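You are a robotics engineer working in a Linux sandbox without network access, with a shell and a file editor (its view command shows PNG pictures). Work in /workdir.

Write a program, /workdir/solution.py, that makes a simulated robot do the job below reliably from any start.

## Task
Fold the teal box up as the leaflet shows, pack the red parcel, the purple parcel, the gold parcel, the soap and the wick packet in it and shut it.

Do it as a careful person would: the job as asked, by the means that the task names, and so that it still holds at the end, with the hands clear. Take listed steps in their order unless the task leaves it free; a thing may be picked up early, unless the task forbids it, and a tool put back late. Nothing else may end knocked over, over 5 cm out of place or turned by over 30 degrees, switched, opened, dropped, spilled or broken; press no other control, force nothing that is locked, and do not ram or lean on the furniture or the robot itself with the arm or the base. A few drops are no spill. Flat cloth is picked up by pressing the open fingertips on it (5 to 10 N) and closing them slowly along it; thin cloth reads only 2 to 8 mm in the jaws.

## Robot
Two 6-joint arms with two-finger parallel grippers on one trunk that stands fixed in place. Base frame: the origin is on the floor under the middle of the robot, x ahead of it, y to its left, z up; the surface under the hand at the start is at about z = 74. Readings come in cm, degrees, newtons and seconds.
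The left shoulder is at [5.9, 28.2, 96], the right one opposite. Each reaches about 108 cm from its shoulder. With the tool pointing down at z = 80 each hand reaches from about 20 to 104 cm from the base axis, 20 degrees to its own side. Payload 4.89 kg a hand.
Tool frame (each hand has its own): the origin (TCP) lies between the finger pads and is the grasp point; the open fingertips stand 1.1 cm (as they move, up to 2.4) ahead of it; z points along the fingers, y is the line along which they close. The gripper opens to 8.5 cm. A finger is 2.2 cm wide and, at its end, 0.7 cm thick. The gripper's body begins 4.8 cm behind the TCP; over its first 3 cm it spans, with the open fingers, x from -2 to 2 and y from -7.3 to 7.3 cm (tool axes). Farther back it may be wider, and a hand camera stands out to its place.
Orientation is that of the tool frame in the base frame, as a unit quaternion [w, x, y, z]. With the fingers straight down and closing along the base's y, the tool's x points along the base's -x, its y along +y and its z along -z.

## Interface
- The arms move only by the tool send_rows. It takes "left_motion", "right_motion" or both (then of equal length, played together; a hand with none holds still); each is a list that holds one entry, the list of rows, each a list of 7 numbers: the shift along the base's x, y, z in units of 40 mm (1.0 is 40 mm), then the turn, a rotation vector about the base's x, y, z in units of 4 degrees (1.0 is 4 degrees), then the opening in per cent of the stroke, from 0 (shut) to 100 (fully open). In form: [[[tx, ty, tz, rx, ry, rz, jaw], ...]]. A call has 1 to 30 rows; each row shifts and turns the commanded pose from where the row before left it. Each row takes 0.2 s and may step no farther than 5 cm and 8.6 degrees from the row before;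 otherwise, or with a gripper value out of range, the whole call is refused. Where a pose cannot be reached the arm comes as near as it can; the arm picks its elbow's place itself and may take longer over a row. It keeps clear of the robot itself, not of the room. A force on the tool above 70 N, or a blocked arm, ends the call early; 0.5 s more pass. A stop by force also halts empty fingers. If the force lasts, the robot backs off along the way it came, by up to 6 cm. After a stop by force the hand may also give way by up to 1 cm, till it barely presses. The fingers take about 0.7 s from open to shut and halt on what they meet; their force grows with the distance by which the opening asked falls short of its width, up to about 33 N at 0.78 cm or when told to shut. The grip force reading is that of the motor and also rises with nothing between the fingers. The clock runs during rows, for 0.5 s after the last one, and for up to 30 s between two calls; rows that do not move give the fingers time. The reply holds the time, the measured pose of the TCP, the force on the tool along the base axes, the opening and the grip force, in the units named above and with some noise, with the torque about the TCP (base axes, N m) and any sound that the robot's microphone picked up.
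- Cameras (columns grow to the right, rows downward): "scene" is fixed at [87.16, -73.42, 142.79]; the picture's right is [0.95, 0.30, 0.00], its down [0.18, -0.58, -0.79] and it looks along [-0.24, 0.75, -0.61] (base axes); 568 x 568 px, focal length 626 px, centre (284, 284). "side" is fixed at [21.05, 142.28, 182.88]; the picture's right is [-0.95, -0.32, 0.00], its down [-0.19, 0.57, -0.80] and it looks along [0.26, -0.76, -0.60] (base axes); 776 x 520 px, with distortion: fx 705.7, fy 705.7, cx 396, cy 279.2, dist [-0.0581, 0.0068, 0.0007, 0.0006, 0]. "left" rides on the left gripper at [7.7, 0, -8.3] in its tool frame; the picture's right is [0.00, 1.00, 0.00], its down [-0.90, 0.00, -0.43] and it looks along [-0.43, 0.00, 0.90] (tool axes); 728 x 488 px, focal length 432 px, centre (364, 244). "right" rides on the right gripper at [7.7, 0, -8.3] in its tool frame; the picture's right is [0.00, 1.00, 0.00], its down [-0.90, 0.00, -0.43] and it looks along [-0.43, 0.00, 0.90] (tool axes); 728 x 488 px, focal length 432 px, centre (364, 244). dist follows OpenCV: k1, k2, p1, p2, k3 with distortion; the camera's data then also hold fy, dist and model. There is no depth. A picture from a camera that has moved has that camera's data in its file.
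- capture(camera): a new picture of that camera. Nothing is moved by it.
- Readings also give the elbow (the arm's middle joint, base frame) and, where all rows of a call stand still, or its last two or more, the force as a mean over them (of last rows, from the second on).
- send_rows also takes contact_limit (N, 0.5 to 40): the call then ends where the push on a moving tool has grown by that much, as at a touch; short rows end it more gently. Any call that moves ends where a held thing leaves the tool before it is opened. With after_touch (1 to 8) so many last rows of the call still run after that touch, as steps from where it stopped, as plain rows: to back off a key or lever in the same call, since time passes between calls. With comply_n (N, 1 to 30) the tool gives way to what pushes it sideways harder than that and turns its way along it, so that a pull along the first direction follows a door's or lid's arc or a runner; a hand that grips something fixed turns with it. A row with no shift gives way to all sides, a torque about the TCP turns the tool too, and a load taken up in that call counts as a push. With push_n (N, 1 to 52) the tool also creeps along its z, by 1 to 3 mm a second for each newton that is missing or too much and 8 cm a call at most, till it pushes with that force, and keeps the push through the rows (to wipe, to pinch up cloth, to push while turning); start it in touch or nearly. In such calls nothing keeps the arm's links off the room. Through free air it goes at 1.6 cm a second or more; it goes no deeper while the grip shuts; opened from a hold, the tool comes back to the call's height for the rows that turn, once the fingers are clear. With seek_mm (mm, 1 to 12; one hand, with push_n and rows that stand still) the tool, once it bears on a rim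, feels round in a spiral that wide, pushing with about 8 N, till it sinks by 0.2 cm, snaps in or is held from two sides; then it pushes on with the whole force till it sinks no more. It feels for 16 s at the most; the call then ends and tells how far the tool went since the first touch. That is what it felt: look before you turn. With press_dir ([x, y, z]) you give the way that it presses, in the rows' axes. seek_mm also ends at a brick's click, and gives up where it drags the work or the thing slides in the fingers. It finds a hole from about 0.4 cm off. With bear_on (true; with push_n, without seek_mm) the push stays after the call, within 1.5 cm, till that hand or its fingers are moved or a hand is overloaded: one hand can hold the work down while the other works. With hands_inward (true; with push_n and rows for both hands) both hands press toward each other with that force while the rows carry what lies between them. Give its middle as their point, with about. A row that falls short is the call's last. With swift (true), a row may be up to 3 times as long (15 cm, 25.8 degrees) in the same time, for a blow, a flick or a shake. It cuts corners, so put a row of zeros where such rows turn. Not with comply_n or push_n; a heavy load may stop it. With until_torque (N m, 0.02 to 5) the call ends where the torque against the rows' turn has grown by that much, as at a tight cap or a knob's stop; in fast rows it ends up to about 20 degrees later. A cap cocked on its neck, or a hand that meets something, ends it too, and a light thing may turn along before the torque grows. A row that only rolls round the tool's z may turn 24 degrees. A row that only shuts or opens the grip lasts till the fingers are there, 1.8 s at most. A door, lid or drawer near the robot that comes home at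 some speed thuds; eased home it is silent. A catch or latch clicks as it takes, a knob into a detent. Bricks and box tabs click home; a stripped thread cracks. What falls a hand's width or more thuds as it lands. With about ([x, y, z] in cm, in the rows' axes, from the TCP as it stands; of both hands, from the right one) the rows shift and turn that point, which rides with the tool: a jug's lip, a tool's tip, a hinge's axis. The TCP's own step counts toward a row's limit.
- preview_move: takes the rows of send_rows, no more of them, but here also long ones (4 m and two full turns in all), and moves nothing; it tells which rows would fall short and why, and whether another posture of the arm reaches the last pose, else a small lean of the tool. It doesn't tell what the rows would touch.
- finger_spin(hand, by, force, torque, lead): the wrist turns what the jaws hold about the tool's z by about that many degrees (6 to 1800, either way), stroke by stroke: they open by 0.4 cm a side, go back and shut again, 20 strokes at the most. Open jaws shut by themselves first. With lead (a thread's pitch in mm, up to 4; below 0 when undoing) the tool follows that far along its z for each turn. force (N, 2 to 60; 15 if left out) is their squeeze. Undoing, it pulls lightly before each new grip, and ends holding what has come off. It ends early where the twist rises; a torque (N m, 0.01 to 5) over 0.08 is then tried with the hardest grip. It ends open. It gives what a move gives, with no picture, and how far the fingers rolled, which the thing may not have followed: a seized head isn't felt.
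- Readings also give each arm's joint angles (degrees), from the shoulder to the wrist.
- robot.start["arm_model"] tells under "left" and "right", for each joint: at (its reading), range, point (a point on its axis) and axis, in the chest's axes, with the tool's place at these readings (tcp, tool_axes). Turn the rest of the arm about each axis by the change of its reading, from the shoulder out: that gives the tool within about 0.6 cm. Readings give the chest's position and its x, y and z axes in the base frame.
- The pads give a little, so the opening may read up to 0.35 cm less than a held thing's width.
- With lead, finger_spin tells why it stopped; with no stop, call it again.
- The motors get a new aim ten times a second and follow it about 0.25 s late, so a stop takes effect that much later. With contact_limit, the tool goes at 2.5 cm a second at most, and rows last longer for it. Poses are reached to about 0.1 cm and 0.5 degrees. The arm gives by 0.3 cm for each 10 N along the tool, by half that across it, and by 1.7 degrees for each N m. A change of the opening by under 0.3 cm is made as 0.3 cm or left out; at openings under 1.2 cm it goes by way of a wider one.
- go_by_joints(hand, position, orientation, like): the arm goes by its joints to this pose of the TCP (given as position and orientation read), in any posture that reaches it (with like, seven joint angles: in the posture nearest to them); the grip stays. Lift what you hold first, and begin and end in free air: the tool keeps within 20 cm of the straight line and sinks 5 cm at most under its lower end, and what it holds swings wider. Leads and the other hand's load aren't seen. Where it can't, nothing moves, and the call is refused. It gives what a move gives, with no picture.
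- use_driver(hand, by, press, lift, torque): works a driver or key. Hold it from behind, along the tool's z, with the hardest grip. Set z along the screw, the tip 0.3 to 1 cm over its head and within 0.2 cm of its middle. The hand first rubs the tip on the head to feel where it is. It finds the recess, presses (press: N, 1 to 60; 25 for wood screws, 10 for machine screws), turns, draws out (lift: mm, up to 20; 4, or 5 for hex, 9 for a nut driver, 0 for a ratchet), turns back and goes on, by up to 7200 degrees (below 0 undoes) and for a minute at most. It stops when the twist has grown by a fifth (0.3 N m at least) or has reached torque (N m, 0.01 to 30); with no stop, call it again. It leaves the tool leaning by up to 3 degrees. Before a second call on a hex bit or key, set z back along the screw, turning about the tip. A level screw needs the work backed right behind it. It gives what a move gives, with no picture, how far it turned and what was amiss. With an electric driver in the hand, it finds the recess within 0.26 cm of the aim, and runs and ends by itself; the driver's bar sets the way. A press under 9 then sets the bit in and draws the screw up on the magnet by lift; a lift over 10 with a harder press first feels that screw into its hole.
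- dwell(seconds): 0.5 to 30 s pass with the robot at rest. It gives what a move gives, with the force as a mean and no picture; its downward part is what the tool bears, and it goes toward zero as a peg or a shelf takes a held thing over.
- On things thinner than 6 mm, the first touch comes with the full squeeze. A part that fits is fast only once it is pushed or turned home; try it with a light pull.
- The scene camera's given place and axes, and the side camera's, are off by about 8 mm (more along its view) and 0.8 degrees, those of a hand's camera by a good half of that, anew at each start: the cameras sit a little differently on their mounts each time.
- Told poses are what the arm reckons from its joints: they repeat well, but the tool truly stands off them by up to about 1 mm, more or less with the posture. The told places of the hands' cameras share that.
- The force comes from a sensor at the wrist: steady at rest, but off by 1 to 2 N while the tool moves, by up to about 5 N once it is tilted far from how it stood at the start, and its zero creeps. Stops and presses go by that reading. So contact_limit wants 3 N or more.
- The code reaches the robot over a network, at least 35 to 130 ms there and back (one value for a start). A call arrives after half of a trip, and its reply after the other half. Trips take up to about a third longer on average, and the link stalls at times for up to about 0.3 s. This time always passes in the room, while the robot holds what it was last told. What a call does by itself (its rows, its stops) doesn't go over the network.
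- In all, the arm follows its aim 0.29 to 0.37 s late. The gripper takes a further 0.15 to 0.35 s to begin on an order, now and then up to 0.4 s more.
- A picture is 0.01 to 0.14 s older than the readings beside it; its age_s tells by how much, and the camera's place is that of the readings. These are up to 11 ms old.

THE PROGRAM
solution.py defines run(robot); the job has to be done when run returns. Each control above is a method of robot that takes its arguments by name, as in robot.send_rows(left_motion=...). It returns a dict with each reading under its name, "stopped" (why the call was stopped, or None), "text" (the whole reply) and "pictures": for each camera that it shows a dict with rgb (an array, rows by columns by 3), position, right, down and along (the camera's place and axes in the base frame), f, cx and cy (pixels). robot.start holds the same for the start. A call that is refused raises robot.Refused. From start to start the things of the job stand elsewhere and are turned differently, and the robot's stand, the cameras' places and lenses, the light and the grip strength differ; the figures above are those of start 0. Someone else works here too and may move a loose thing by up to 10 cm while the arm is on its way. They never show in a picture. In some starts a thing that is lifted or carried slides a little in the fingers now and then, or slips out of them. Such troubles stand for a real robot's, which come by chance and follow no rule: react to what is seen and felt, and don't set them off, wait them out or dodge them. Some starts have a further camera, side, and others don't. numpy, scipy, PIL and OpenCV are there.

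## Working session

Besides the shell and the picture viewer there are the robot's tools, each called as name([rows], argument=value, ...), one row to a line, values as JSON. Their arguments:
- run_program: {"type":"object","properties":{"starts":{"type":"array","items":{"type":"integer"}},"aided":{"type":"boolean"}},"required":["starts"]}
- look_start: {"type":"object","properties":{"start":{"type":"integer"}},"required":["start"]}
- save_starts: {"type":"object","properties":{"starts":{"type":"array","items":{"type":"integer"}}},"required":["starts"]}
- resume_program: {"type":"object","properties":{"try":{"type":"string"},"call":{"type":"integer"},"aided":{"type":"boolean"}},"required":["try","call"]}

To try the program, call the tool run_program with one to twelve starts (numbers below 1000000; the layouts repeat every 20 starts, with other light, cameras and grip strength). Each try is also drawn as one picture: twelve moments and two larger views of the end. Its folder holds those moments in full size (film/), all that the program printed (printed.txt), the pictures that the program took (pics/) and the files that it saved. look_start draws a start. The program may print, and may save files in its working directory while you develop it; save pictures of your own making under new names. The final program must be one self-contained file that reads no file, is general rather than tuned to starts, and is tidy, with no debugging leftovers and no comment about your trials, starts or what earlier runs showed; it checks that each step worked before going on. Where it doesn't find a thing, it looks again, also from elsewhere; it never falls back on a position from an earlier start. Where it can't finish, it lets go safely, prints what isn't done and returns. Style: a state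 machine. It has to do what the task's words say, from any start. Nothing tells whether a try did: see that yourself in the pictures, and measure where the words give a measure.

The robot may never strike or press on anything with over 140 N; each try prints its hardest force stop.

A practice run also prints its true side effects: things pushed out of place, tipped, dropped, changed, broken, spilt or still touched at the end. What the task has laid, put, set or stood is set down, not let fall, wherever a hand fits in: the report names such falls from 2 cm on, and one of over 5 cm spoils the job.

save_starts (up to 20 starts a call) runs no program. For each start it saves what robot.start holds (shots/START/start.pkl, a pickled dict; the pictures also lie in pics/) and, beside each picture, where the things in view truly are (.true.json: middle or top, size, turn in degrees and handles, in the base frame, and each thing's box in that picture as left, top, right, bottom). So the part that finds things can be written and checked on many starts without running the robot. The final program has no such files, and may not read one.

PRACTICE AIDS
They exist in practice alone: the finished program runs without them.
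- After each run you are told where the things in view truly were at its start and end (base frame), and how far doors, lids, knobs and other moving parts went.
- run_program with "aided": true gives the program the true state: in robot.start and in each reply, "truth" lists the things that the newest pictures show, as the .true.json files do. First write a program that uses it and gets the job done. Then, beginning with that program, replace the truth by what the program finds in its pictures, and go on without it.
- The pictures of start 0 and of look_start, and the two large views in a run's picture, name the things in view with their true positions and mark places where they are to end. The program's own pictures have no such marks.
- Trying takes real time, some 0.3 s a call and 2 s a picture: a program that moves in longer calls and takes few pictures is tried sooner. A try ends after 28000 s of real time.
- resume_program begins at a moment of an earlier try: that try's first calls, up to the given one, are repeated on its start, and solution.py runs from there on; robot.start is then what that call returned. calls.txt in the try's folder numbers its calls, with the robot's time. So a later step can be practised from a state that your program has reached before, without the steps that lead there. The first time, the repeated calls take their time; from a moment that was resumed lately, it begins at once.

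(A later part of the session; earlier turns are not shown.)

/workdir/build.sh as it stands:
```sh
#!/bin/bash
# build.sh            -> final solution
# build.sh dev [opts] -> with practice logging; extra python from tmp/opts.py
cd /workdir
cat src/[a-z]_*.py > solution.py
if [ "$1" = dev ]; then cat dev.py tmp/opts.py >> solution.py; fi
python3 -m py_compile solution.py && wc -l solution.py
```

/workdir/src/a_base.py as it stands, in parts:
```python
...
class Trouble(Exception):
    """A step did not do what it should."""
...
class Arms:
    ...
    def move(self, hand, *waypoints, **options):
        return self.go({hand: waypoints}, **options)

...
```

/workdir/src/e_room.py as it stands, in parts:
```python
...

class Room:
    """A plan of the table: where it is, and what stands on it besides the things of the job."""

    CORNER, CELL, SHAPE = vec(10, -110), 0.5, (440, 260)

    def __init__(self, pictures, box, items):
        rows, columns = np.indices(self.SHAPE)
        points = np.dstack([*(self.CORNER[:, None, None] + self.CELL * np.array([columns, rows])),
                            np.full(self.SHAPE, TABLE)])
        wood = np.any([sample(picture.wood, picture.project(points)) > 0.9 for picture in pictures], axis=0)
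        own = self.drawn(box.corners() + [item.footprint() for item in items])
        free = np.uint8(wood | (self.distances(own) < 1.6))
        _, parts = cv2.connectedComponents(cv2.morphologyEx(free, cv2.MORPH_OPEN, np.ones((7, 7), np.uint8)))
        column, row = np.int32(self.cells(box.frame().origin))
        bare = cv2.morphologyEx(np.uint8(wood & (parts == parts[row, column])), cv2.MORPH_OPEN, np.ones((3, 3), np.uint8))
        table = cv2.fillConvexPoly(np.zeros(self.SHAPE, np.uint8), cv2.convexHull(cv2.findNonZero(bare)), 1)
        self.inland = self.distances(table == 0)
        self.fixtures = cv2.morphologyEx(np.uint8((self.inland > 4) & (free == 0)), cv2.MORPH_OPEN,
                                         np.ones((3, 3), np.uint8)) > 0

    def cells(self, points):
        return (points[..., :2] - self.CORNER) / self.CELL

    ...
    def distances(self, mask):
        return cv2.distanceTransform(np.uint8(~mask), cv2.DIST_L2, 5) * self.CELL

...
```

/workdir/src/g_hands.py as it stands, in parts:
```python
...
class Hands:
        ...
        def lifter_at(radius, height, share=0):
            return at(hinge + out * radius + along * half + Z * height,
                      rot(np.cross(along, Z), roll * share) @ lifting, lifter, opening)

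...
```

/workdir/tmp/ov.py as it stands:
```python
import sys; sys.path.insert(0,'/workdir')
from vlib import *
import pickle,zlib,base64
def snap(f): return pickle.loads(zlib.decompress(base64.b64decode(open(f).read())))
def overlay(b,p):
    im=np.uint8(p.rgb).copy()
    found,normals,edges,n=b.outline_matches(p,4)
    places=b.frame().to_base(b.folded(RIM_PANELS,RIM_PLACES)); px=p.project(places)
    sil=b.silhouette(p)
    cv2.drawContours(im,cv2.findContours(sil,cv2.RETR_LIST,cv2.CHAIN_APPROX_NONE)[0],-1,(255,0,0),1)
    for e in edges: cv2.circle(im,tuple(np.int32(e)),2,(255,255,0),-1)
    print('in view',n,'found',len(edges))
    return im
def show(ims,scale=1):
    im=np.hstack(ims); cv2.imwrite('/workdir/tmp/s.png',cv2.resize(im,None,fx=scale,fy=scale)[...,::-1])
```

```bash
cd /workdir; cat src/f_paths.py src/g_hands.py src/z_run.py dev.py; cat snap.sh; cat tmp/opts.py
```

```text
# ------------------------------------------------------ where the fingers touch

FRONT_HINGE = -10.15
LID_LENGTH = 24.25
FRONT_LENGTH = 10.3
STRADDLE, STRADDLING = 4.2, down(0, 25, -90)


def on_panel(name, along, radius, folds, turn, gap=0):
    """Shut fingers on the outer face of a panel."""
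    fold, shift = panel_poses(folds)[name]
    return touching(fold @ PANELS[name].point(along, radius) + shift, -fold[:, 2], turn, gap)


def edge_at(hinge, out, length, angle):
    """The lower corner of the free edge of a panel that is raised by that angle."""
    c, s = cos_sin(angle)
    return hinge + out * (length * c + CARD / 2 * s) + Z * (length * s + CARD / 2 * (1 - c))


def behind_edge(hinge, out, length, angle, turn, gap=0):
    """Shut, upright fingers with their side against a raised panel's edge."""
    edge = edge_at(hinge, out, length, angle)
    return at(edge + out * (1.1 + gap) - Z * min(1.4, edge[2] - 0.2), turn)


def on_ear(side, end, angle):
    """Shut fingers on the outer face of an ear; they rise as it folds, to keep its side wall upright."""
    c, s = cos_sin(angle)
    along, outward = vec(-side * s, end * c, 0), vec(side * c, end * s, 0)
    spot = vec(side * 12.25, end * 9.75, np.interp(angle, [15, 100], [0.9, 2.4])) + along * 4.2
    return at(spot + outward * (1.1 * abs(c) + 1.4 * abs(s) + CARD / 2), down())


def on_inner_wall(u, slope, radius, turn, gap=0):
    """Shut fingers on the inner wall, which leaves the top of the upright front wall at that slope."""
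    c, s = cos_sin(slope)
    hinge = vec(u, FRONT_HINGE + np.interp(slope, [-90, 0, 90], [0.7, 0.5, 0]),
                np.interp(slope, [-90, 0, 90], [5.04, 5.2, 5.5]))
    return touching(hinge + vec(0, c, s) * radius, vec(0, -s, c), turn, CARD / 2 + gap)


def lid_folds(back, lid, wing=0):
    return {'back': back, 'lid': lid, 'near wing': wing}


def straddle_turn(lid):
    """Tool turn that sets one open finger on the half-shut lid and the other beside its far edge."""
    fold, _ = panel_poses(lid_folds(90, lid))['lid']
    along, fingers = fold[:, 1], STRADDLING[:, 2]
    closing = 3.5 * X + 1.5 * fold[:, 2]
    closing = unit(closing - along * (closing @ fingers) / (along @ fingers))
    return np.column_stack([np.cross(closing, fingers), closing, fingers])


def straddling(back, lid, radius, u, turn, gap=0):
    """Open fingers astride the lid's far edge: one on its outer face, the other's inner side at u."""
    fold, shift = panel_poses(lid_folds(back, lid))['lid']
    hinge, along, outward = fold @ PANELS['lid'].point(0, 0) + shift, fold[:, 1], -fold[:, 2]
    upper, outer = (fingertip(STRADDLE, side * np.sign(turn[0, 1])) @ turn.T for side in (-1, 1))
    position = (hinge + outward * (gap - (upper @ outward).min()) + X * (u - outer[:, 0].min())
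                + along * (radius - (upper @ along).mean()))
    return position, turn, STRADDLE


# ------------------------------------------------------------- what the hands do

CAMERA = vec(7.7, 0, -8.3)
DOWNWARD = [0, 0, -1]
GRIP_DEPTH = 1.7
OTHER = {LEFT: RIGHT, RIGHT: LEFT}


def raised(waypoint, surface, least=8.5):
    """The waypoint, with the fingertips lifted to the least height and clear of the surface points."""
    tip = waypoint[0] + waypoint[1] @ TIP
    aside = np.linalg.norm(surface[:, :2] - tip[:2], axis=1)
    height = max(least, tip[2], np.max(surface[:, 2] + 3.4 - 2 * np.maximum(0, aside - 9)))
    return shifted(waypoint, Z * (height - tip[2]))


class Hands:
    """The moves that the steps are made of."""

    def __init__(self, robot):
        self.robot, self.arms = robot, Arms(robot)
        self.mounts = {hand: np.zeros(6) for hand in HANDS}
        self.box, self.items = Box(68, 0), packing_list()
        self.holding = dict.fromkeys(HANDS)

    def picture(self, hand):
        return Picture(self.robot.capture(camera=hand)['pictures'][hand], self.mounts[hand])

    def view(self, hand, camera, turn):
        """Waypoint with the camera at that place, or as near it as can see the same."""
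        return self.arms.leaning(hand, at(camera, turn, CAMERA), CAMERA + Z * camera[2])

    def hover(self, hand, point, turn, distance, opening):
        return self.arms.leaning(hand, at(point, turn, Z * distance, opening), Z * distance)

    def route(self, hand, *goals, least=8.5):
        """Waypoints that rise, pass round the other hand and by the goals, and come down to the last one."""
        start, held = self.arms.aim(hand), self.holding[OTHER[hand]]
        middle, (_, turn, opening) = (start[0] + goals[0][0]) / 2, goals[0]
        if held is not None and start[0][0] * goals[0][0][0] < -25:
            middle[:2] = 0, held[1] + (17 if hand == LEFT else -14)
            goals = (middle, turn, opening), *goals
        elif start[1][:, 0] @ turn[:, 0] < -0.4:
            goals = (middle, down(), opening), *goals
        surface = np.vstack([self.box.surface(), *(self.arms.frame.from_base(item.footprint()) + Z * item.size[2]
                                                   for item in self.items if item.place is not None)])
        return [raised(waypoint, surface, least) for waypoint in (start, *between(start, goals, 4, 7))] + [goals[-1]]

    def fly(self, goals):
        for hand in goals:
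            self.release(hand)
        self.arms.travel({hand: self.route(hand, goal) for hand, goal in goals.items()})

    def land(self, hand, goal, guard=4.0):
        """Fly to the goal, feeling for anything in the way over the last part; give the force read in free air."""
        self.fly({hand: shifted(goal, Z * guard)})
        free = self.arms.force(hand)
        if self.arms.move(hand, goal, contact_limit=6):
            raise Trouble('the %s hand met something on its way down' % hand)
        return free

    def park(self, *hands):
        spots = {LEFT: vec(-6, 46, 26), RIGHT: vec(-6, -30, 20)}
        self.fly({hand: at(spots[hand], down()) for hand in hands})

    def press(self, hand, spot, turn, force, guard=4.0, **options):
        """Set the shut fingers on a spot and press straight down."""
        free = self.land(hand, touching(spot, Z, turn, 0.5), guard)
        self.arms.move(hand, self.arms.aim(hand), wait=1.2, push_n=force, press_dir=DOWNWARD, **options)
        self.holding[hand] = spot
        return self.arms.force(hand) - free

    def hold(self, hand, spot, turn, force=30, guard=4.0):
        """Keep the box down on the table with one hand."""
        push = self.press(hand, spot, turn, force, guard, bear_on=True)
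        self.arms.move(hand, self.arms.aim(hand, Arms.GIVE * push * (1, 1, 0)),
                       wait=0.8, push_n=force, press_dir=DOWNWARD, bear_on=True)
        if abs(self.arms.position(hand)[2] - touching(spot, Z, turn)[0][2]) > 0.6:
            raise Trouble('the %s hand does not rest on the box' % hand)

    def holds(self, hand, spot):
        return self.holding[hand] is not None and np.allclose(self.holding[hand], spot)

    def check_holds(self):
        for hand, spot in self.holding.items():
            if spot is not None and np.linalg.norm(self.arms.tip(hand) - spot) > 3:
                raise Trouble('the box has moved under the %s hand' % hand)

    def drag(self, hand, spot, turn, shift, force):
        """Slide a thing over the table under the fingertips, which creep over it by a fifth of the way."""
        self.press(hand, spot, turn, force)
        self.arms.move(hand, self.arms.aim(hand, 1.2 * shift), step=0.5, push_n=force, press_dir=DOWNWARD)
        self.release(hand)

    def release(self, hand):
        if self.holding[hand] is not None:
            self.holding[hand] = None
            self.arms.travel({hand: [self.arms.aim(hand, Z * 3)]}, step=1.5)

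    def pick_up_edge(self, hand, hinge, out, length, turn, along, rise, push):
        """Get a finger under the edge of a flat panel.

        One open finger pushes on the edge and lifts it by friction while the hand rolls, so that the
        other finger stays on the table and can slip under.  Gives that finger's turn, tool point and
        place on the hinge, and the panel's length as felt.
        """
        opening, bias = 2.5, 4
        half = opening / 2 + 0.7
        face, side = -1.1 * np.sign(turn[:, 0] @ out), np.sign(turn[:, 1] @ along)
        lifter, prop = (vec(face, sign * side * half, tip_length(opening)) for sign in (1, -1))
        lifting = rot(np.cross(out, along), bias) @ turn
        roll = math.degrees(math.asin(rise / (2 * half)))

        def lifter_at(radius, height, share=0):
            return at(hinge + out * radius + along * half + Z * height,
                      rot(np.cross(along, Z), roll * share) @ lifting, lifter, opening)

        self.land(hand, lifter_at(length + 0.8, 0.7))
        self.arms.move(hand, lifter_at(length + 0.8, -0.12), lifter_at(length - push, -0.12), step=0.3, wait=0.4)
        felt = (self.arms.position(hand) + lifting @ lifter - hinge) @ out
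        self.arms.move(hand, *(lifter_at(math.sqrt(felt ** 2 - (rise * share) ** 2) - push, rise * share, share)
                               for share in (0.25, 0.5, 0.75, 1)), step=0.3, wait=0.4)
        propping = rot(np.cross(along, Z), roll) @ rot(np.cross(out, along), -bias / 2) @ turn
        under = hinge + out * (math.sqrt(felt ** 2 - rise ** 2) - push) - along * half + Z * 0.05
        self.arms.move(hand, at(under, propping, prop, opening), step=0.3, swing=3, wait=0.4)
        return (propping, prop, opening), hinge - along * half, felt

    def fold_short(self, hand, name, spot, turn, along, top, wait, radius, rise):
        """Raise a short panel from the table and bend it on to `top`, since it springs half way back."""
        panel, now = PANELS[name], self.box.values[name]
        hinge, out = panel.point(spot, 0), panel.out
        if now < 25:
            (propping, prop, opening), root, felt = self.pick_up_edge(
                hand, hinge, out, panel.length * cos_sin(now)[0], turn, along, rise, 0.4)
            felt /= cos_sin(now)[0]
            path = [at(edge_at(root, out, felt, angle) - Z * 0.9 - out * np.interp(angle, [30, 60], [0.4, 0]),
                       propping, prop, opening) for angle in (15, 20, 25, 30, 35, 40, 50)]
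            now = 50
        else:
            now = min(now, 80)
            self.land(hand, behind_edge(hinge, out, panel.length, now, turn, 1.2))
            path = []
        path += [behind_edge(hinge, out, panel.length, angle, turn) for angle in range(30, 91, 10) if angle > now]
        path += [on_panel(name, spot, np.interp(angle, [90, 130], [panel.length - 1.2, radius]), {name: angle}, turn)
                 for angle in [*range(100, round(top), 10), top] if angle > 90]
        self.arms.move(hand, *path, step=0.7, wait=wait)
        back = [on_panel(name, spot, radius + 0.5, {name: angle}, turn) for angle in (140, 120, 100) if angle < top]
        clear = behind_edge(hinge, out, panel.length, 70 if top > 120 else 35, turn)
        self.arms.travel({hand: [*back, clear, shifted(clear, Z * 4)]}, step=1.2)

    def raise_long(self, hand, hinge, out, length, now, turn, depth):
        """Raise the far edge of a long run of panels from where it is now to 50 degrees."""
        if now < 9:
            (turn, finger, opening), hinge, length = self.pick_up_edge(
                hand, hinge, out, length * cos_sin(now)[0], turn, X, 0.9, 0.3)
            length, first = length / cos_sin(now)[0], 0
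        else:
            finger, opening, first = TIP - 1.1 * X * np.sign(turn[:, 0] @ out), 0, min(40, now - 4)
        path = []
        for angle in (4, 6, 8, 11, 14, 17, 20, 25, 30, 35, 40, 50):
            edge = edge_at(hinge, out, length - 0.1, angle) - out * np.interp(angle, [15, 30], [0.3, 0])
            lean = rot(np.cross(Z, out), 25 if first else np.interp(angle, [5, 17.5], [0, 25]))
            if angle >= first and edge[2] > depth + 0.2:
                path.append(at(edge, lean @ turn, finger - Z * depth, opening))
        if first:
            self.land(hand, shifted(path[0], out * 2.5))
        self.arms.move(hand, *path, step=0.8)

    def fold_ear(self, hand, side, end, top):
        """Bend an ear in and on to `top`, since it springs back."""
        self.land(hand, on_ear(side, end, -55), guard=5)
        self.arms.move(hand, *(on_ear(side, end, angle) for angle in [*range(-40, top, 15), top]), step=1, wait=6.4)
        back = [on_ear(side, end, angle) for angle in (130, 110, 90, 70, 55)]
        self.arms.travel({hand: [*back, shifted(back[-1], Z * 4)]}, step=1.5)

    def set_down(self, hand, item, place, turn):
        """Carry the held item low to a place and lower it till it touches; tell whether it got all the way."""
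        arms, tip = self.arms, Z * tip_length(item.grip)
        start, held, opening = arms.aim(hand)
        rest = place + Z * (item.size[2] - GRIP_DEPTH)
        drawn_in = vec(min(start[0], 12), *start[1:]), held, opening
        item.place = None
        path = self.route(hand, drawn_in, at(rest + Z * 5.5, turn, tip, opening), least=4)
        item.place = arms.frame.to_base(start * (1, 1, 0))
        if not arms.travel({hand: path}, carrying=True):
            arms.move(hand, at(rest - Z * 0.5, turn, tip, opening), contact_limit=4, carrying=True)
        here = arms.position(hand) + turn @ tip
        item.place = arms.frame.to_base(here * (1, 1, 0))
        if not arms.grips(hand):
            raise Trouble('the %s has left the fingers' % item.name)
        return here[2] < rest[2] + 0.7

    def open_fingers(self, hand):
        """Let go of what rests on something, and rise clear of it."""
        self.arms.move(hand, (*self.arms.aim(hand)[:2], min(STROKE, self.arms.openings[hand] + 1.0)), wait=0.6)
        self.arms.travel({hand: [self.arms.aim(hand, Z * 5)]})


def run(robot):
    job = Job(robot)
    state, failures = job.survey, 0
    while state:
        try:
            state, failures = state(), 0
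        except (Trouble, robot.Refused) as trouble:
            failures += 1
            job.let_go()
            if failures == 3:
                print('Not done, from "%s" on: %s' % (state.__name__, trouble))
                return


# ===== practice only
import pickle, base64, zlib, traceback
np.set_printoptions(precision=2, suppress=True, linewidth=200)
STOP_AT, SNAP, VERBOSE, TRACE, FIRST = None, None, False, (), None
TRUE_NAME = {'far side': 'right side', 'near side': 'left side', 'far wing': 'right lid wing', 'near wing': 'left lid wing',
             'flap': 'lid flap', 'lid': 'lid', 'back': 'back wall', 'front': 'front wall', 'top': 'wall top', 'inner': 'inner wall',
             'far front ear': 'right front ear', 'near front ear': 'left front ear', 'far back ear': 'right back ear', 'near back ear': 'left back ear'}
class Proxy:
    def __init__(s, r):
        s.r, s.start, s.Refused, s.n, s.truth, s.t = r, r.start, r.Refused, 0, {}, 0
    def __getattr__(s, name):
        def call(**kw):
            s.n += 1
            out = getattr(s.r, name)(**kw)
            s.t = out.get('time_s', s.t)
            if 'truth' in out and name == 'capture': s.truth = {t['name']: t for t in out['truth']}
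            if name != 'capture':
                extra = [l for l in out['text'].split('\n') if not l.startswith(('left_', 'right_', 'chest', 'time_s', 'stops so far', 'left joints', 'right joints'))]
                if out['stopped'] and 'held thing' not in out['stopped'] and 'as was asked' not in out['stopped'] or extra and not out['stopped']:
                    print(f'    #{s.n}', str(out['stopped'] or extra)[:170])
                if VERBOSE: print(f'      #{s.n}', *[f"{h[0]} {JOB.arms.frame.from_base(out[h+'_position'])} F{JOB.arms.frame.axes.T@np.array(out.get(h+'_mean force') or out[h+'_force'])} w{out[h+'_grip_width']}" for h in HANDS if h+'_motion' in kw])
                if JOB.now in TRACE:
                    s.n += 1; s.truth = {t['name']: t for t in s.r.capture(camera='scene')['truth']}; b = s.truth.get('teal box')
                    print(f'  #{s.n}', *[f"{h[0]}{np.round(JOB.arms.frame.from_base(out[h+'_position']),1)}F{np.round(JOB.arms.frame.axes.T@np.array(out.get(h+'_mean force') or out[h+'_force']),1)}" for h in HANDS if h+'_motion' in kw],
                          b and f"box{JOB.arms.frame.from_base(b['centre'])[:2].round(1)} {wrap(b['yaw']-JOB.arms.frame.yaw):.0f} t{b['tilt']}", true_folds(JOB, ('back', 'lid', 'near wing', 'far wing', 'flap')))
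            return out
        return call
def true_folds(job, only=None):
    T = job.robot.truth
    sh = lambda n: ''.join(w[0] for w in n.split()[:-1]) + n.split()[-1]
    return ' '.join(f"{sh(n)}={T['teal box '+m]['now']:.0f}" for n, m in TRUE_NAME.items() if (n in only if only else abs(T.get('teal box '+m, {'now': 0})['now'] - 89.5) > 1.2) and 'teal box '+m in T and abs(T['teal box '+m]['now']) > 0.7)
def logged(cls, name, show):
    plain = getattr(cls, name)
    def wrapper(self, *a, **k):
        out = plain(self, *a, **k)
        show(self, out, *a, **k)
        return out
    wrapper.__name__ = name
    setattr(cls, name, wrapper)
def show_look(job, out, hand, *folds, **k):
    b = job.robot.truth.get('teal box'); v = job.box.values
    if not folds and Box.last > 0.85 and (not b or np.linalg.norm(job.arms.frame.from_base(b['centre'])[:2]) < 0.25): return
    err = f"err{job.arms.frame.from_base(b['centre'])[:2]} {wrap(b['yaw']-v['yaw']):.1f} t{b['tilt']}" if b else ''
    print(f"  look#{job.robot.n} {hand[0][0]} {v['x']:.1f} {v['y']:.1f} {v['yaw']:.1f} q{Box.last:.2f}", np.round(out) if folds else '', err, true_folds(job, folds))
def show_spot(job, out, item, pictures, misfit, level=0, **k):
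    t = job.robot.truth.get(item.name)
    if out and not job.robot.truth: return
    if len(pictures) == 1 and (not out or not t or np.linalg.norm((t['centre']-item.place)[:2]) > 0.3): print(f"  spot#{job.robot.n} {item.name[:4]} {out}", job.arms.frame.from_base(item.place)[:2], round(wrap(item.yaw-job.arms.frame.yaw,180)), f"err{(t['centre']-item.place)[:2]} {wrap(t['yaw']-item.yaw,180):.0f} z{t['centre'][2]}" if t else '')
logged(Job, 'look', show_look)
logged(Job, 'spot_item', show_spot)
logged(Box, 'fit', lambda s, out, *a, **k: setattr(Box, 'last', out) or (out > 0.6 or print(f'    fit {out:.2f}')))
logged(Job, 'drag', lambda s, out, hand, spot, turn, shift, f: print('  drag', hand, shift))
logged(Box, 'ear_angle', lambda s, out, *a: out and print(f'  ear {out:.0f}', end=''))
logged(Job, 'pick_up_edge', lambda s, out, hand, hinge, o, length, *a: abs(out[2]-length+0.08) > 0.2 and print(f'  edge {out[2]-length:.2f}'))
logged(Job, 'set_down', lambda s, out, hand, *a: print('grip', out, s.arms.reading[hand+'_grip_force'], end=' '))
KEEP = ('mounts', 'box', 'holding', 'items', 'waiting', 'room')
def run(robot):
    global JOB
    robot = Proxy(robot)
    job = JOB = Job(robot)
    state, failures = job.survey, 0
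    if SNAP:
        d = pickle.loads(zlib.decompress(base64.b64decode(SNAP)))
        job.box.values, job.mounts, job.holding, robot.n = d['box'], d['mounts'], d['holding'], d['n']
        for item, (place, yaw) in zip(job.items, d['items']): item.place, item.yaw = place, yaw
        job.waiting = [i for i in job.items if i.name in d['waiting']]
        job.room = Room.__new__(Room); job.room.__dict__.update(d['room'])
        job.arms.frame = job.box.frame(); job.arms.aims, job.arms.openings, job.arms.clicks = d['aims'], d['openings'], d['clicks']
        state = getattr(job, d['state'])
        for h in HANDS:
            if job.holding[h] is None: job.arms.settle(h)
        if FIRST: state = FIRST(job)
    while state and state.__name__ != STOP_AT:
        job.now = state.__name__
        print(f'== {state.__name__} #{robot.n}', end=' ')
        if job.room:
            d = dict(box=job.box.values, mounts=job.mounts, holding=job.holding, n=robot.n, items=[(i.place, i.yaw) for i in job.items], waiting=[i.name for i in job.waiting],
                     room=job.room.__dict__, aims=job.arms.aims, openings=job.arms.openings, clicks=job.arms.clicks, state=state.__name__)
            open(f'snap_{robot.n}.txt', 'w').write(base64.b64encode(zlib.compress(pickle.dumps(d))).decode())
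        try:
            state, failures = state(), 0
        except (Trouble, robot.Refused) as trouble:
            print(f'!! #{robot.n}', trouble)
            failures += 1
            robot.capture(camera='scene'); print('   ', true_folds(job))
            if failures >= MAX_FAIL:
                print('Not done, from "%s" on: %s' % (state.__name__, trouble))
                break
            job.let_go()
    robot.dwell(seconds=DWELL); robot.capture(camera='scene'); print(f'END t{robot.t:.0f}', true_folds(job))
MAX_FAIL, DWELL = 3, 30
#!/bin/bash
# snap.sh RUN CALL [python opts...]
f=runs/$1/snap_$2.txt; shift; shift
echo "SNAP='$(cat $f)'" > tmp/opts.py
for o in "$@"; do echo "$o" >> tmp/opts.py; done
./build.sh dev
SNAP='eJzt3Ql0XXWdB/CXLmmRojh6RI8biGA946AIR/HomFvKgJK2CAroEQfSNR1Li01qqeJYYYAWoqJ9CBRGK3UBQcGBEVCHVIooioLKiCCyjA64MBYEWQRhfve9f5EsbdM2yVvu53POF5omfcs/ed/T/u67/7t83Jmt40sVHylP7hk7c9Hx5fwXLceXe16wcMmxxy3b6+hZixbP2evYJQu653csXtyxrNzT2jWrY0HH4vKqcs/4ytfE/2d3LztuTv47Y+buV1654tTyYeXJ7WN7Wt5SnjFjxsFPhcp/2kvd5ZlTJx5y1cS33HbMIVn5lPi6npZl5c7WzklTJ77m/idXXv65l66r/vbYZR1L0yeuPOmMNXcc05K+fvzcBYsWLS4fVEriNxYvWtidvnbmT3/1uwfWHJG+dmz3ouPSJypfu3zjJ8bPX7hwzuJBPzVuZses96fPvG6Po07/6j+c1JZubcH82c+433FzF3Qc94yPJ87tWLxr1/zZc9IfPvKox9+z35SNN7tT/tnKI911TsfGez5zj7XXXf3xjV8yKf+S/N6f8RWnPXzRUfNWbPyKyl0snb9w3jPudoeFc/re782f2OsXUz+28Y88u/Lp/nf82bunHf+ynqcfW+Vr+t3zew7/8GcWfGjjl1Tvpe9dL+lpPXbRkoXdXZUfmnEL5syN78K4nklHL54za9HCru7FS2Z1xw9F54SeCQtnV396VpXbSyeXp7bMLFd/RlraW08ud05aOfV1V//orLUnLju/90WfueraJ3f8Uu/q0/7lHRd0PNi77K9Hf6x88Flt182c1P3an/ys7e9ef8T1O0y+vbccP0o94xfPn9cZd9reOT2/3c5D+t/qsoNLVx383LvaSst22//nj/+obfcpt7zii/ut791zxvv+/Mazf9X77NU3r191wvq2ay+/ZuW8K9a35be6pGdC56IFs/OnGs+r8+0zOg+fsaSnZWG5/Z74uemec2xX+X3x+wPuc2z1Pl/4gTU7v3rJ0kOzh6Z96LVHfvYV6w678mUn/+FTh2X5bVeXdqcXT72gtfXI6tKeMsjD33hT91/+0+/Pn31IdsbDuy277fW7D3JTS5fu23vGQ0ds+aYm/r7rloVjpmUvffHYNxz1m8FuavJDJ336vL8O4aY+cszb72777juy1mljVoz5p4d7B97Uzlfc9o73Xv1k2xZv6vuf+NGt57xkepbt/ea3LHrJE4Pc1FuvmfzWRw9/YuNNzemZsLRjfnf+zXlfvFYXL1p0bOWnr3X+wgUdC2cPvKvpV7ZMH9cSj2GHKKd9/1ZOnTsNrKaV+y9/vLUEAAAAAAAAAAAAAAAAAAAAAAAAAAAAAAAAAAAAAAAAAAAAAAAAAAAAAAAAAAAAAAAAAAAAAAAAAAAAAAAAAAAAAAAAAAAAAAAAAAAAAAAAAAAAAAAAAAAAAAAAAAAAAAAAAAAAAAAAAAAAAAAAAAAAAABQA20iWxGaW3yPl4sMIaW2Wv+wMuLS93qdyGayvK2kD4qg7W99UMpEBkYfFEi/PthV5BkpZfqgUAbpg0wk0weFtIk+OEYKnSzTB4W0mT5YLoVM/r3PMn1QSFvogzOkUNEHBTeEPlgjhYg+YKh9cKk0dfQBFVvRB+ukKaMPeNpW9sFN0lTRB/SxDX1wlzRF9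AEDbGMf3C8NHX3AoLajD0pTpBGjD9ik7eyDidJQ0Qds1jD0wc7SENEHbNEw9cELpa6jDxiSYeyDXaUuow8YsmHug8lSV9EHbJUR6IPXSV1EH7DVRqgP9pOaRh+wTUawDzKpSfQB22yE++BtMqrRB2yXUeiDd8ioRB+w3UapD94tIxp9wLAYxT44RkYk+oBhM8p90CnDGn3AsKpBHxwnwxJ9wLCrUR8cL9sVfcCIqGEfLJdtij5gxNS4D/5Ntir6gBFVB32wQoYUfcCIq5M+6JHNRh8wKuqoD86QQaMPGDV11gdl6RN9wKiqwz44WyrRB4y6Ou2D8woefUBN1HEfrClo9AE1U+d98IWCRR9QUw3QBxc0fXa9/8uRtZHPRc6NnBVZFflk5PTIqZGTpmR3fTSyNLIoMi9ydOTIyCGRgyJtkTdGXht5VeTlkV0iz4lMmHLiuqeyE9dtiNwZuTHSG7kk0wckDdIHFzdtlu95UeTLkbWRz0XOjZwVWRX5ZOT0yKmRk6aUpv9r5IORhZG5kX+OHBGZETkw8tbIGyJ7RfaMvCzygsizI61TSqufyEqr78vGrL49ckPk25GLI+dFerKbLvtopg8KrYH64NKmy11HfS3ylciXIudHPhtZHflM5NORT0ROi5wSOXHKuqtOiHRHFkRmR46KvCsyLXJA5C2RfSOvibwy8pLI8yOTIuOmLO96LFve9bvIrZHrsxO7ropcGDknsjIbe+/iyGHZjXPflK2+5+VZSR8UTYP1weVNk2zV1yNfjVwY+WLk85F/j5wTOTPyqcjHIysjJ0c+Fn9H+HCkK/L+yKzIeyPvjLRHpkbeHNkn8veR3SMvjjwvsmNkbPwd4eGsNP2eyM8j10W+EflS1jL9M5FT4u8ICyLTIq+JTMrO2+eetn32uUwfFEcD9sGVDZ81118euTRyceSCyBciayLnRc6OlCNnRHoiKyL/FlkenbAs8oHI/EhH5D2RQyNvj0yJvCmyd+TVkd0iL4o8N7JDpCU64cFs+Z6/jvwssj5yWWRtZFXkpOiEuZEDI3tGWvN/U7TFvyOiE/bRB8XQoH3w7QbOlel5XJqe1wVTHFugTjRwH6xrwOgD6lqD98G1DRR9QN1rgj74fgNEH9AQmqQPbqjj6AMaRhP1wU11GH1AQ2myPri5jqIPaDhN2Ae/qIPoAxpSk/bB7TWMPqBhNXEf3FWD6AMaWpP3wW9GMfqAhleAPvjtKEQf0BQK0gf3jWD0AU2jQH1w/whEH9BUCtYHDw1j9AFNpXJee35+e36ee36+e/W89wMr58Hn58NXz4tfm86TX5/Om8/Pn38wy8+nr55X/9x0nv1u6bz7vdN5+FPSefmHpvP0O9J5+x+onMefn89fPa9/RTrP/4x03v/ZaR+ANWlfgAvSPgGXpn0D8v0Dvh1ZF7k28v3IDZGbIjdHfhG5PXJX5DeR30bui9wfyV/Hjw5D9AFNp/K9zve/yffByffDqe6LM62yT06+X06+b06+f051H53r0r46+f46D2f5fjvVfXeel/bh2T3ty7NP2qdnatq3551pH59ZaV+frso+P/l+P9V9f1amfYA+lfYFOiftE/T5tG/QhWkfoXw/of+MXBX5r8h3It+NXB/5UeQnkf+O3Br5VeTuyP9Gfhf5v8gDkT9HHovXxRPbEX1AU+rzb4V8v7x837x8/7x8H718P73qvnoXVvbZy/fbq+67l++/91iW78dX3Zfv+Wmfvlemffv2Tfv4HZD29XtX2udvdtr3r7uyD2C+H2B1X8DT0j6Bn077Bq5O+wien/YV/EraZ/A/It+IfDNydeSayHWRH0R+HPlp5OeR2yJ3RP4nck/k95E/Rv4UeTjyl8iT+etj/62PPqBpbXJ2kO+zm++3W9139+K0D+8NlX158/15K/v05vv1VvbtfUHax3fPtK/vG9I+vwemfX+PSPsAz037An+wsk9wvl9wdd/g09M+wqvSvsLnpn2G16Z9h/P9hy+JXBa5IvKtSG9kfeR7kR9Gboz8LHJL5JeROyO/jtwb+UNkQ75XWOSRyOORp/L9w+L1PWYrog9oakOaJeb781f36b8x7duf79//VJbv51/d13+XtM//q9K+/29M1wE4KF0X4Mh0nYB56boBSyvXEcivJ1C9rsDp6ToDq9J1B85N1yFYm65LcFHkkshlkSsi34r0RtZHvhf5YeTGyM8it0R+Gbkz8uvIvZE/RDZEHow8Enk88tSUnR9t2X/nR8fGa3zcEKIPRvHnktoo4LGF/LWcv6ZL6TWev9ZbtxB9UNIHRaAPnu6DiZuIPtAHhaEP+vTBs/pFH+iDQtEHA/pgUoo+KOmDotEH+iDTByT6YJA+2PnRHSM7RCZExleOQeTHIvJjEtVjE4+kYxUb0rGLe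9OxjDvTsY1b0rGOG9Oxj++lYyG96djIFelYySXp2IlrO1MX9MEgfZCt2jGyQ2RCZHxk7P75exXy9yxU37vwSHovw4b03oZ703sd7kzvfbglvRfixvTeiO+l90r0pvdOXJHeS3GJaztTT/TBIH1w3F47RnaITIiMj4yNtOyfv6ex+t7Gh9N7Hf+Y3vt4T3ov5B3pvZE/T++V/HF67+R16b2UV6f3Vn4jvdfStZ2pK/pgkD5Yc/2zIhMjrZFxkTGRUvwd4a+Vcx+q50A8kM6J+F06R+LudM7Erekcip+kcyquT+dYfCedc3FVOgfDtZ2pO/pgkD64afazIhMjrZFxkTGRUnTCE1PWXP9o5RzJ6rmS96VzJ3+TzqW8PZ1beXM61/KGdO7ltelczG+nczNd25m6pA8GPb7g2ELJvxWKSB/og0wfkOgDfZDpAxJ9oA8yfUCiD/RBpg9I9IE+yPQBiT7QB5k+INEH+iDTByT6QB9k+oBEH+iDTB+Q6AN9kOkDEn2gDzJ9QKIP9EGmD0j0gT7I9AGJPtAHmT4g0Qf6INMHJPpAH2T6gEQf6INMH5DoA32Q6QMSfaAPMn1Aog/0QaYPSPSBPsj0AYk+0AeZPiDRB/og0wck+kAfZPqARB/og0wfkOiDfn3gWu/6oMD0Qb8+cK13fVBg+qBfH7jWu2u9F5g+6NcHrvXuWu8Fpg/69YFrvbvWe4HpgwHHFxxbKPm3QlHpA32Q6QMSfaAPMn1Aog/0QaYPSPSBPsj0AYk+0AeZPiDRB/og0wck+kAfZPqARB/og0wfkOgDfZDpAxJ9oA8yfUCiD/RBpg9I9IE+yPQBiT7QB5k+INEH+iDTByT6QB9k+oBEH+iDTB+Q6AN9kOkDEn2gDzJ9QKIP9EGmD0j0gT7I9AGJPtAHmT4g0Qf6INMHJPpAH2T6gEQf6INMH5DogwHXd3Zt55I+KCp9MOD6zq7tXNIHRaUPBlzf2bWdS/qgqPTBgOs7u7azazsXlj4YcH1n13Z2befC0gcDji84tuDfCoWlD/RBpg9I9IE+yPQBiT7QB5k+INEH+iDTByT6QB9k+oBEH+iDTB+Q6AN9kOkDEn2gDzJ9QKIP+vTBRH2gD4pMHzzdB/2jD0r6oGj0QeV1v6nog1H4GaR+6IMtRh9QGAXvg6FGH1AIBe6DrY0+oOkVtA+2NfqAplbAPtje6AOaVsH6YLiiD2hKBeqD4Y4+oOkUpA9GKvqAplKAPhjp6AOaRpP3wWhFH9AUmrgPRjv6gIbXpH1Qq+gDGloT9kGtow9oWE3WB/USfUBDaqI+qJ+41jsNqkn6oP7iWu80oCbog/qNa73TYBq8D+o/rvVOA2ngPmicuNY7DWJIfZDPn6pzqBvTXCqfTz2V5fOq6txqlzTHelWaa70xzbkOSnOvI9McbF6aiy2tzMnyeVl1bnZ6mqOtSnO1c9OcbW2au12U5nCXVeZy1U5otDi2QN3bZB/kc6Z83lSdO12c5lA3VOZS+XyqMqfK51WVudUL0hxrzzTXekOacx2Y5l5HpDnY3DQX+2BlTpbPy6pzs9PTHG1Vmqudm+Zsa9Pc7aI0h7ssva4aNfqAutanD/J5Uj5XyudL+ZwpnzdV504XVuZQ+TyqOpfK51OPZfm8qjq3en6aY70yzbX2TXOuA9Lc611pDjY7zcW6K3OyfF5WnZudluZon05ztdVpznZ+mrt9pTKHq76eGj36gLpV+d7n86N8jpTPk6pzpWmVOVM+b8rnTvn8qTqHui7NpfL51MNZPq+qzq2el+ZYu6e51j5pzjU1zb3emeZgs9JcrKsyJ8vnZdW52co0R/tUmqudk+Zsn09ztwvT66hZog+oS5W5UT4/yudI+TypOlc6sDJnyudN1bnT2jSHWp/mUvl86sEsn1dV51bPTXOs3dJca+8055qS5l6HpjlYR5qLfaAyJ8vnZdW52Yo0RzsjzdXOTnO2NZW5W/X102zRB9SlBjjG0KzRB9SdOu+DZo8+oK7UcR8UJfqAulGnfVC06APqQh32QVGjD6i5OuuDokcfUFN11AeiD6ixOukD6Rt9QE3UQR/I4NEHjLoa94FsPvqAUVXDPpChRR8wamrUB7J10QeMihr0gWxb9AEjbpT7QLYv+oARNYp9IMMTfcCIGaU+kOGNPmBEjEIfyMhEHzDsRrgPZGSjDxhWI9gHMjrRBwybEeoDGd3oA4bFCPSBjHZc25lhMsx9IDWLazuz/YaxD6TWcW1nttMw9YHUS1zbme0wDH0g9RbXdmYbbWcfSP3GsQW22nb0gdR/9AFbZRv7QBon+oAh24Y+kMaLPmBItrIPpHGjD9iiregDafzoAzZriH0gzRN9wCYNoQ+k+aIPGNQW+kCaN/qAATbTB9L80Qf0sYk+kOJEH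/C0QfpAihd9QEW/PpDiRh/wzD4QWd5W0gdFln4GRDam1FbrH0pqpk1kkAAAAAAAAAAAAAAAAAAAAAAAAAAAAAAAAAAAAAAAAAAAAAAAAAAAAAAAAAAAAAAAAAAAAAAAAAAAAAAAAAAAAAAAAAAAAAAAAAAAAAAAAAAAAAAAAAAAAAAAAAAAAAAAAAAAAAAAAAAAAAAAAAAAAAAAANSFMw9Jvyh3l2f2TJw7//juJYvndJU72zunt5dOLncecmr5sPLk9pbpV7ZMH9dySrlzh54xM/cur1xR/f2xPS0nlGfMmHHwU6Hyn/ZS3NLK/e+6uqWmTwwAAAAAAAAAAAAAAAAAAAAAAAAAAAAAAAAAAAAAAAAAAAAAAAAYeS2h1o+hllqSWj+OGqk8dWvwN7V+MDViDXLWIGcNAAAAAACGxDC1wGvwjCdtDQp8tNUa9GENSgUuhGewBtYgV4w12MIzLMQibOEZFmYNNvMcC/EGjC08xWK8FWfzz7BQa7CJ51iwNdjMk2zyJRjSd7pAa7DZahzNxzTaWoa0CE3OIvRfg2KuQv81KOIiDFiDIq6CRRh0DQq3CIOtQdFWYfA1sAhFW4RNLEGhVmHTa1CcRdjMGhRmETa3BoVZBYuwpTUoxiJsYQ0KsQpbXAOLUIxVGMIaNP0iWANrkLMG1qDCGliDnDWwBjlLUPLPppw1sAY5a2ANKqyBNchZA2uQswYlBxly1sAa5KyBNchZg5Ij8DlrYA1y1qC0hUWo9YMbJdbAGuSsgTWosAbWIGcNrEHOEliDnDUoDTj1ufBr0P+jouj7nIu9Bn0/KuQa9P2oQM+/os9TLt7TB4AhKObfEfqyBtYgZw2sQc4aWIOcNbAGpcLOUfqwBtagVJDt1jeviHPlfgo5W++rmMcX+rAELS1FX4OWlqKvQf8VsAbWoKhrYAv2KmuQWIMqawAAAAAAAAAAAAAAAAAAAAAAAAAAAAAAAAAAAAAAAAAAAAAAAABAbZx5fkv1F+Xu8swlPeM65h/bVf5IeXLn2zvbO6e3l04udx5yavmw8uT2lvax8cGklVNf+I/PumXtcX+dlsV/45eP97785D8ceuUnjszymxjkT7WPPaXy59525TX7Teh+9Zfb/vjNlifOe2RD7/I9TntiwnW7tt32nQcWfTg+Tp/vvaby/6Ub/9+28evua72/646nNvTm9xM3efimH+GHn/+1g+7+y7Qsf2Av++7+6yqPdJd3b/ERTvzB29q/+pcNvX+89Zu7POfY83t32uVLj95/zDFPf3zDrK+e8PW/bGjbY+WfLjvgjjEbP7/x47a3zj33x48//QiX9ExcdNychfMXztu4pK2dk6ZOfNvdH4qH99KsfErcf+fh7aUlPa2zFsyf9f6ucvuYnvFd3R3dc8o9z567aMHsoxfMn330nNnz5nSVl+z1/6JnjUk='
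VERBOSE=True;MAX_FAIL=1;DWELL=1;STOP_AT='bring_lid_up'
```

```bash
cd /workdir; ls runs | tail -20; ls runs/046* | head; cat tmp/sv.py | head -50; cat fakeall.sh
```

```text
044_start47
044_start50
044_start55
045_start47
046_start60
046_start63
046_start64
046_start65
046_start66
046_start67
047_start63
048_start63
049_start63
050_start63
051_start63
052_start47
053_start47
054_start47
055_start55
056_start66
runs/046_start60:
calls.txt
film
film.png
pics
printed.txt
snap_106.txt
snap_121.txt
snap_129.txt
snap_159.txt
import sys; sys.path.insert(0,'/workdir/tmp')
from ov import *
import os
ims=[];mk=[]
for run in sys.argv[1:]:
    fs=sorted(f for f in glob.glob(f'runs/{run}/pics/*.png') if '000_' not in f and 'scene' not in f)[:6]
    mounts={'left':np.zeros(6),'right':np.zeros(6)}
    ps=[pic(f,mounts) for f in fs]
    b=Box(68,0); b.search(ps[:2],36,60); b.fit(ps[:2],(),list(mounts.values()))
    q=b.fit(ps,(),list(mounts.values()))
    items=packing_list(); ms=[]
    for it in items:
        s=[x for p in ps for x in it.sightings(p)]
        if s: m,it.place,it.yaw=min(s,key=lambda x:x[0]); ms.append(round(m,2))
        else: ms.append(None)
    items=[i for i in items if i.place is not None]
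    room=Room(ps,b,items)
    print(run,round(q,2),ms,np.round([b.values[k] for k in ('x','y','yaw')],1))
    im=np.zeros((*room.SHAPE,3),np.uint8); im[room.inland>0]=(200,170,110); im[room.fixtures]=(255,0,0); im[room.drawn(b.corners())]=(0,160,160); im[room.drawn([i.footprint() for i in items])]=(0,0,255)
    ims.append(im[60:380,30:240][::-1])
    m=np.uint8(ps[4].rgb); m[ps[4].wood]=(255,160,0); mk.append(cv2.resize(m,(210,141)))
rows=[np.vstack([a,c]) for a,c in zip(ims,mk)]
while len(rows)%6: rows.append(rows[0]*0)
show([np.vstack([np.hstack(rows[i:i+6]) for i in range(0,len(rows),6)])],1)
cd /workdir; (python3 fake.py 0 1 2 3 4 5 6 7 8 9 > tmp/f1.txt 2>&1 & python3 fake.py 10 11 12 13 14 15 16 17 18 19 > tmp/f2.txt 2>&1; wait); cat tmp/f1.txt tmp/f2.txt
```

```bash
cd /workdir; python3 - <<'E'
import re
p='src/e_room.py'; s=open(p).read()
old=s[s.index("        bare = cv2.morphologyEx"):s.index("    def cells")]
new='''        bare = opened(wood & (parts == parts[row, column]), 3)
        table = cv2.fillConvexPoly(np.zeros(self.SHAPE, np.uint8), cv2.convexHull(cv2.findNonZero(bare)), 1)
        self.inland = self.distances(table == 0)
        beyond = points[..., 0] > box.values['x'] + 10
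        self.fixtures = opened(((self.inland > 4) | beyond) & ~free, 3) > 0

'''
s=s.replace(old,new)
s=s.replace('''        free = np.uint8(wood | (self.distances(own) < 1.6))
        _, parts = cv2.connectedComponents(cv2.morphologyEx(free, cv2.MORPH_OPEN, np.ones((7, 7), np.uint8)))
''','''        free = wood | (self.distances(own) < 1.6)
        _, parts = cv2.connectedComponents(opened(free, 7))
''')
s=s.replace('''class Room:''','''def opened(mask, size):
    """The mask without its specks and threads."""
    return cv2.morphologyEx(np.uint8(mask), cv2.MORPH_OPEN, np.ones((size, size), np.uint8))


class Room:''')
open(p,'w').write(s)
E
./build.sh; python3 tmp/sv.py 046_start60 046_start63 046_start64 046_start65 046_start66 046_start67 044_start47 044_start50 044_start55 2>&1 | tail -12; grep -h -i "hardest" runs/046_start66/printed.txt
```

```text
1332 solution.py
046_start60 0.98 [np.float64(0.07), np.float64(0.02), np.float64(0.03), np.float64(0.03), np.float64(0.03)] [66.7 -0.2 28.8]
046_start63 0.99 [np.float64(0.06), np.float64(0.02), np.float64(0.05), np.float64(0.03), np.float64(0.03)] [ 65.2 -18.8  -3. ]
046_start64 0.98 [np.float64(0.05), np.float64(0.03), np.float64(0.06), np.float64(0.03), np.float64(0.02)] [ 71.  -19.    6.5]
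046_start65 0.98 [np.float64(0.08), np.float64(0.05), np.float64(0.05), np.float64(0.04), np.float64(0.02)] [ 71.9 -15.9 -16.6]
046_start66 0.99 [np.float64(0.04), np.float64(0.03), np.float64(0.05), np.float64(0.03), np.float64(0.34)] [ 59.6 -12.3   4.5]
046_start67 1.0 [np.float64(0.03), np.float64(0.07), np.float64(0.02), np.float64(0.02), np.float64(0.04)] [ 58.5 -14.6  19.3]
044_start47 0.99 [np.float64(0.04), np.float64(0.07), np.float64(0.03), np.float64(0.02), np.float64(0.02)] [ 58.5 -14.7  19.2]
044_start50 0.98 [np.float64(0.05), np.float64(0.01), np.float64(0.04), np.float64(0.03), np.float64(0.03)] [73.9 -3.  16.1]
044_start55 0.99 [np.float64(0.05), np.float64(0.05), np.float64(0.04), np.float64(0.03), np.float64(0.01)] [ 65.8 -12.5 -11.3]
```

View /workdir/tmp/s.png

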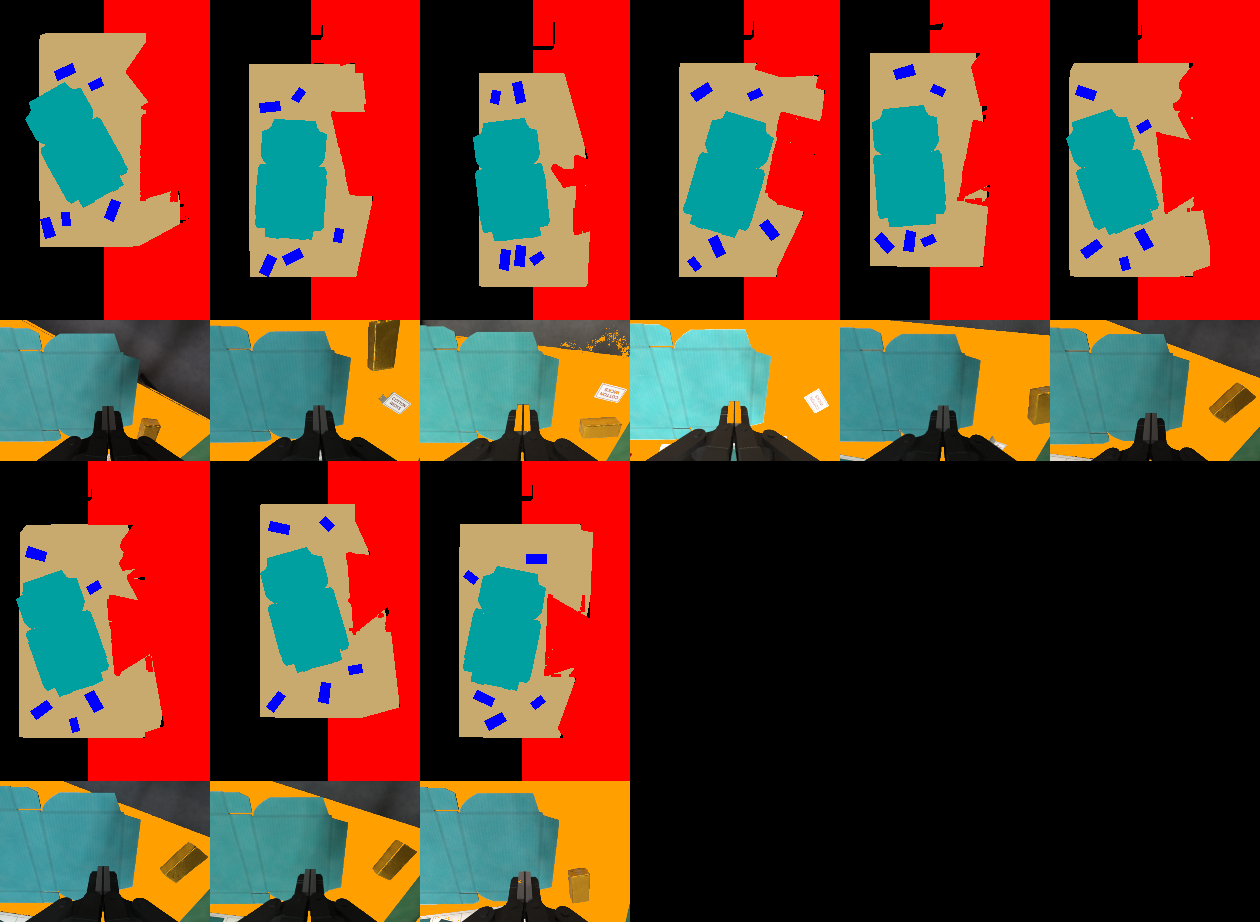

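```bash
cd /workdir; python3 - <<'E'
p='src/g_hands.py'; s=open(p).read()
s=s.replace('''        self.arms.move(hand, lifter_at(length + 0.8, -0.12), lifter_at(length - push, -0.12), step=0.3, wait=0.4)
''','''        if self.arms.move(hand, lifter_at(length + 0.8, -0.12), lifter_at(length - push, -0.12),
                          step=0.3, wait=0.4, contact_limit=35):
            raise Trouble('the %s hand is stuck at the edge of the card' % hand)
''')
open(p,'w').write(s)
E
echo "MAX_FAIL=3" > tmp/opts.py; ./build.sh dev
```

```text
1428 solution.py
```

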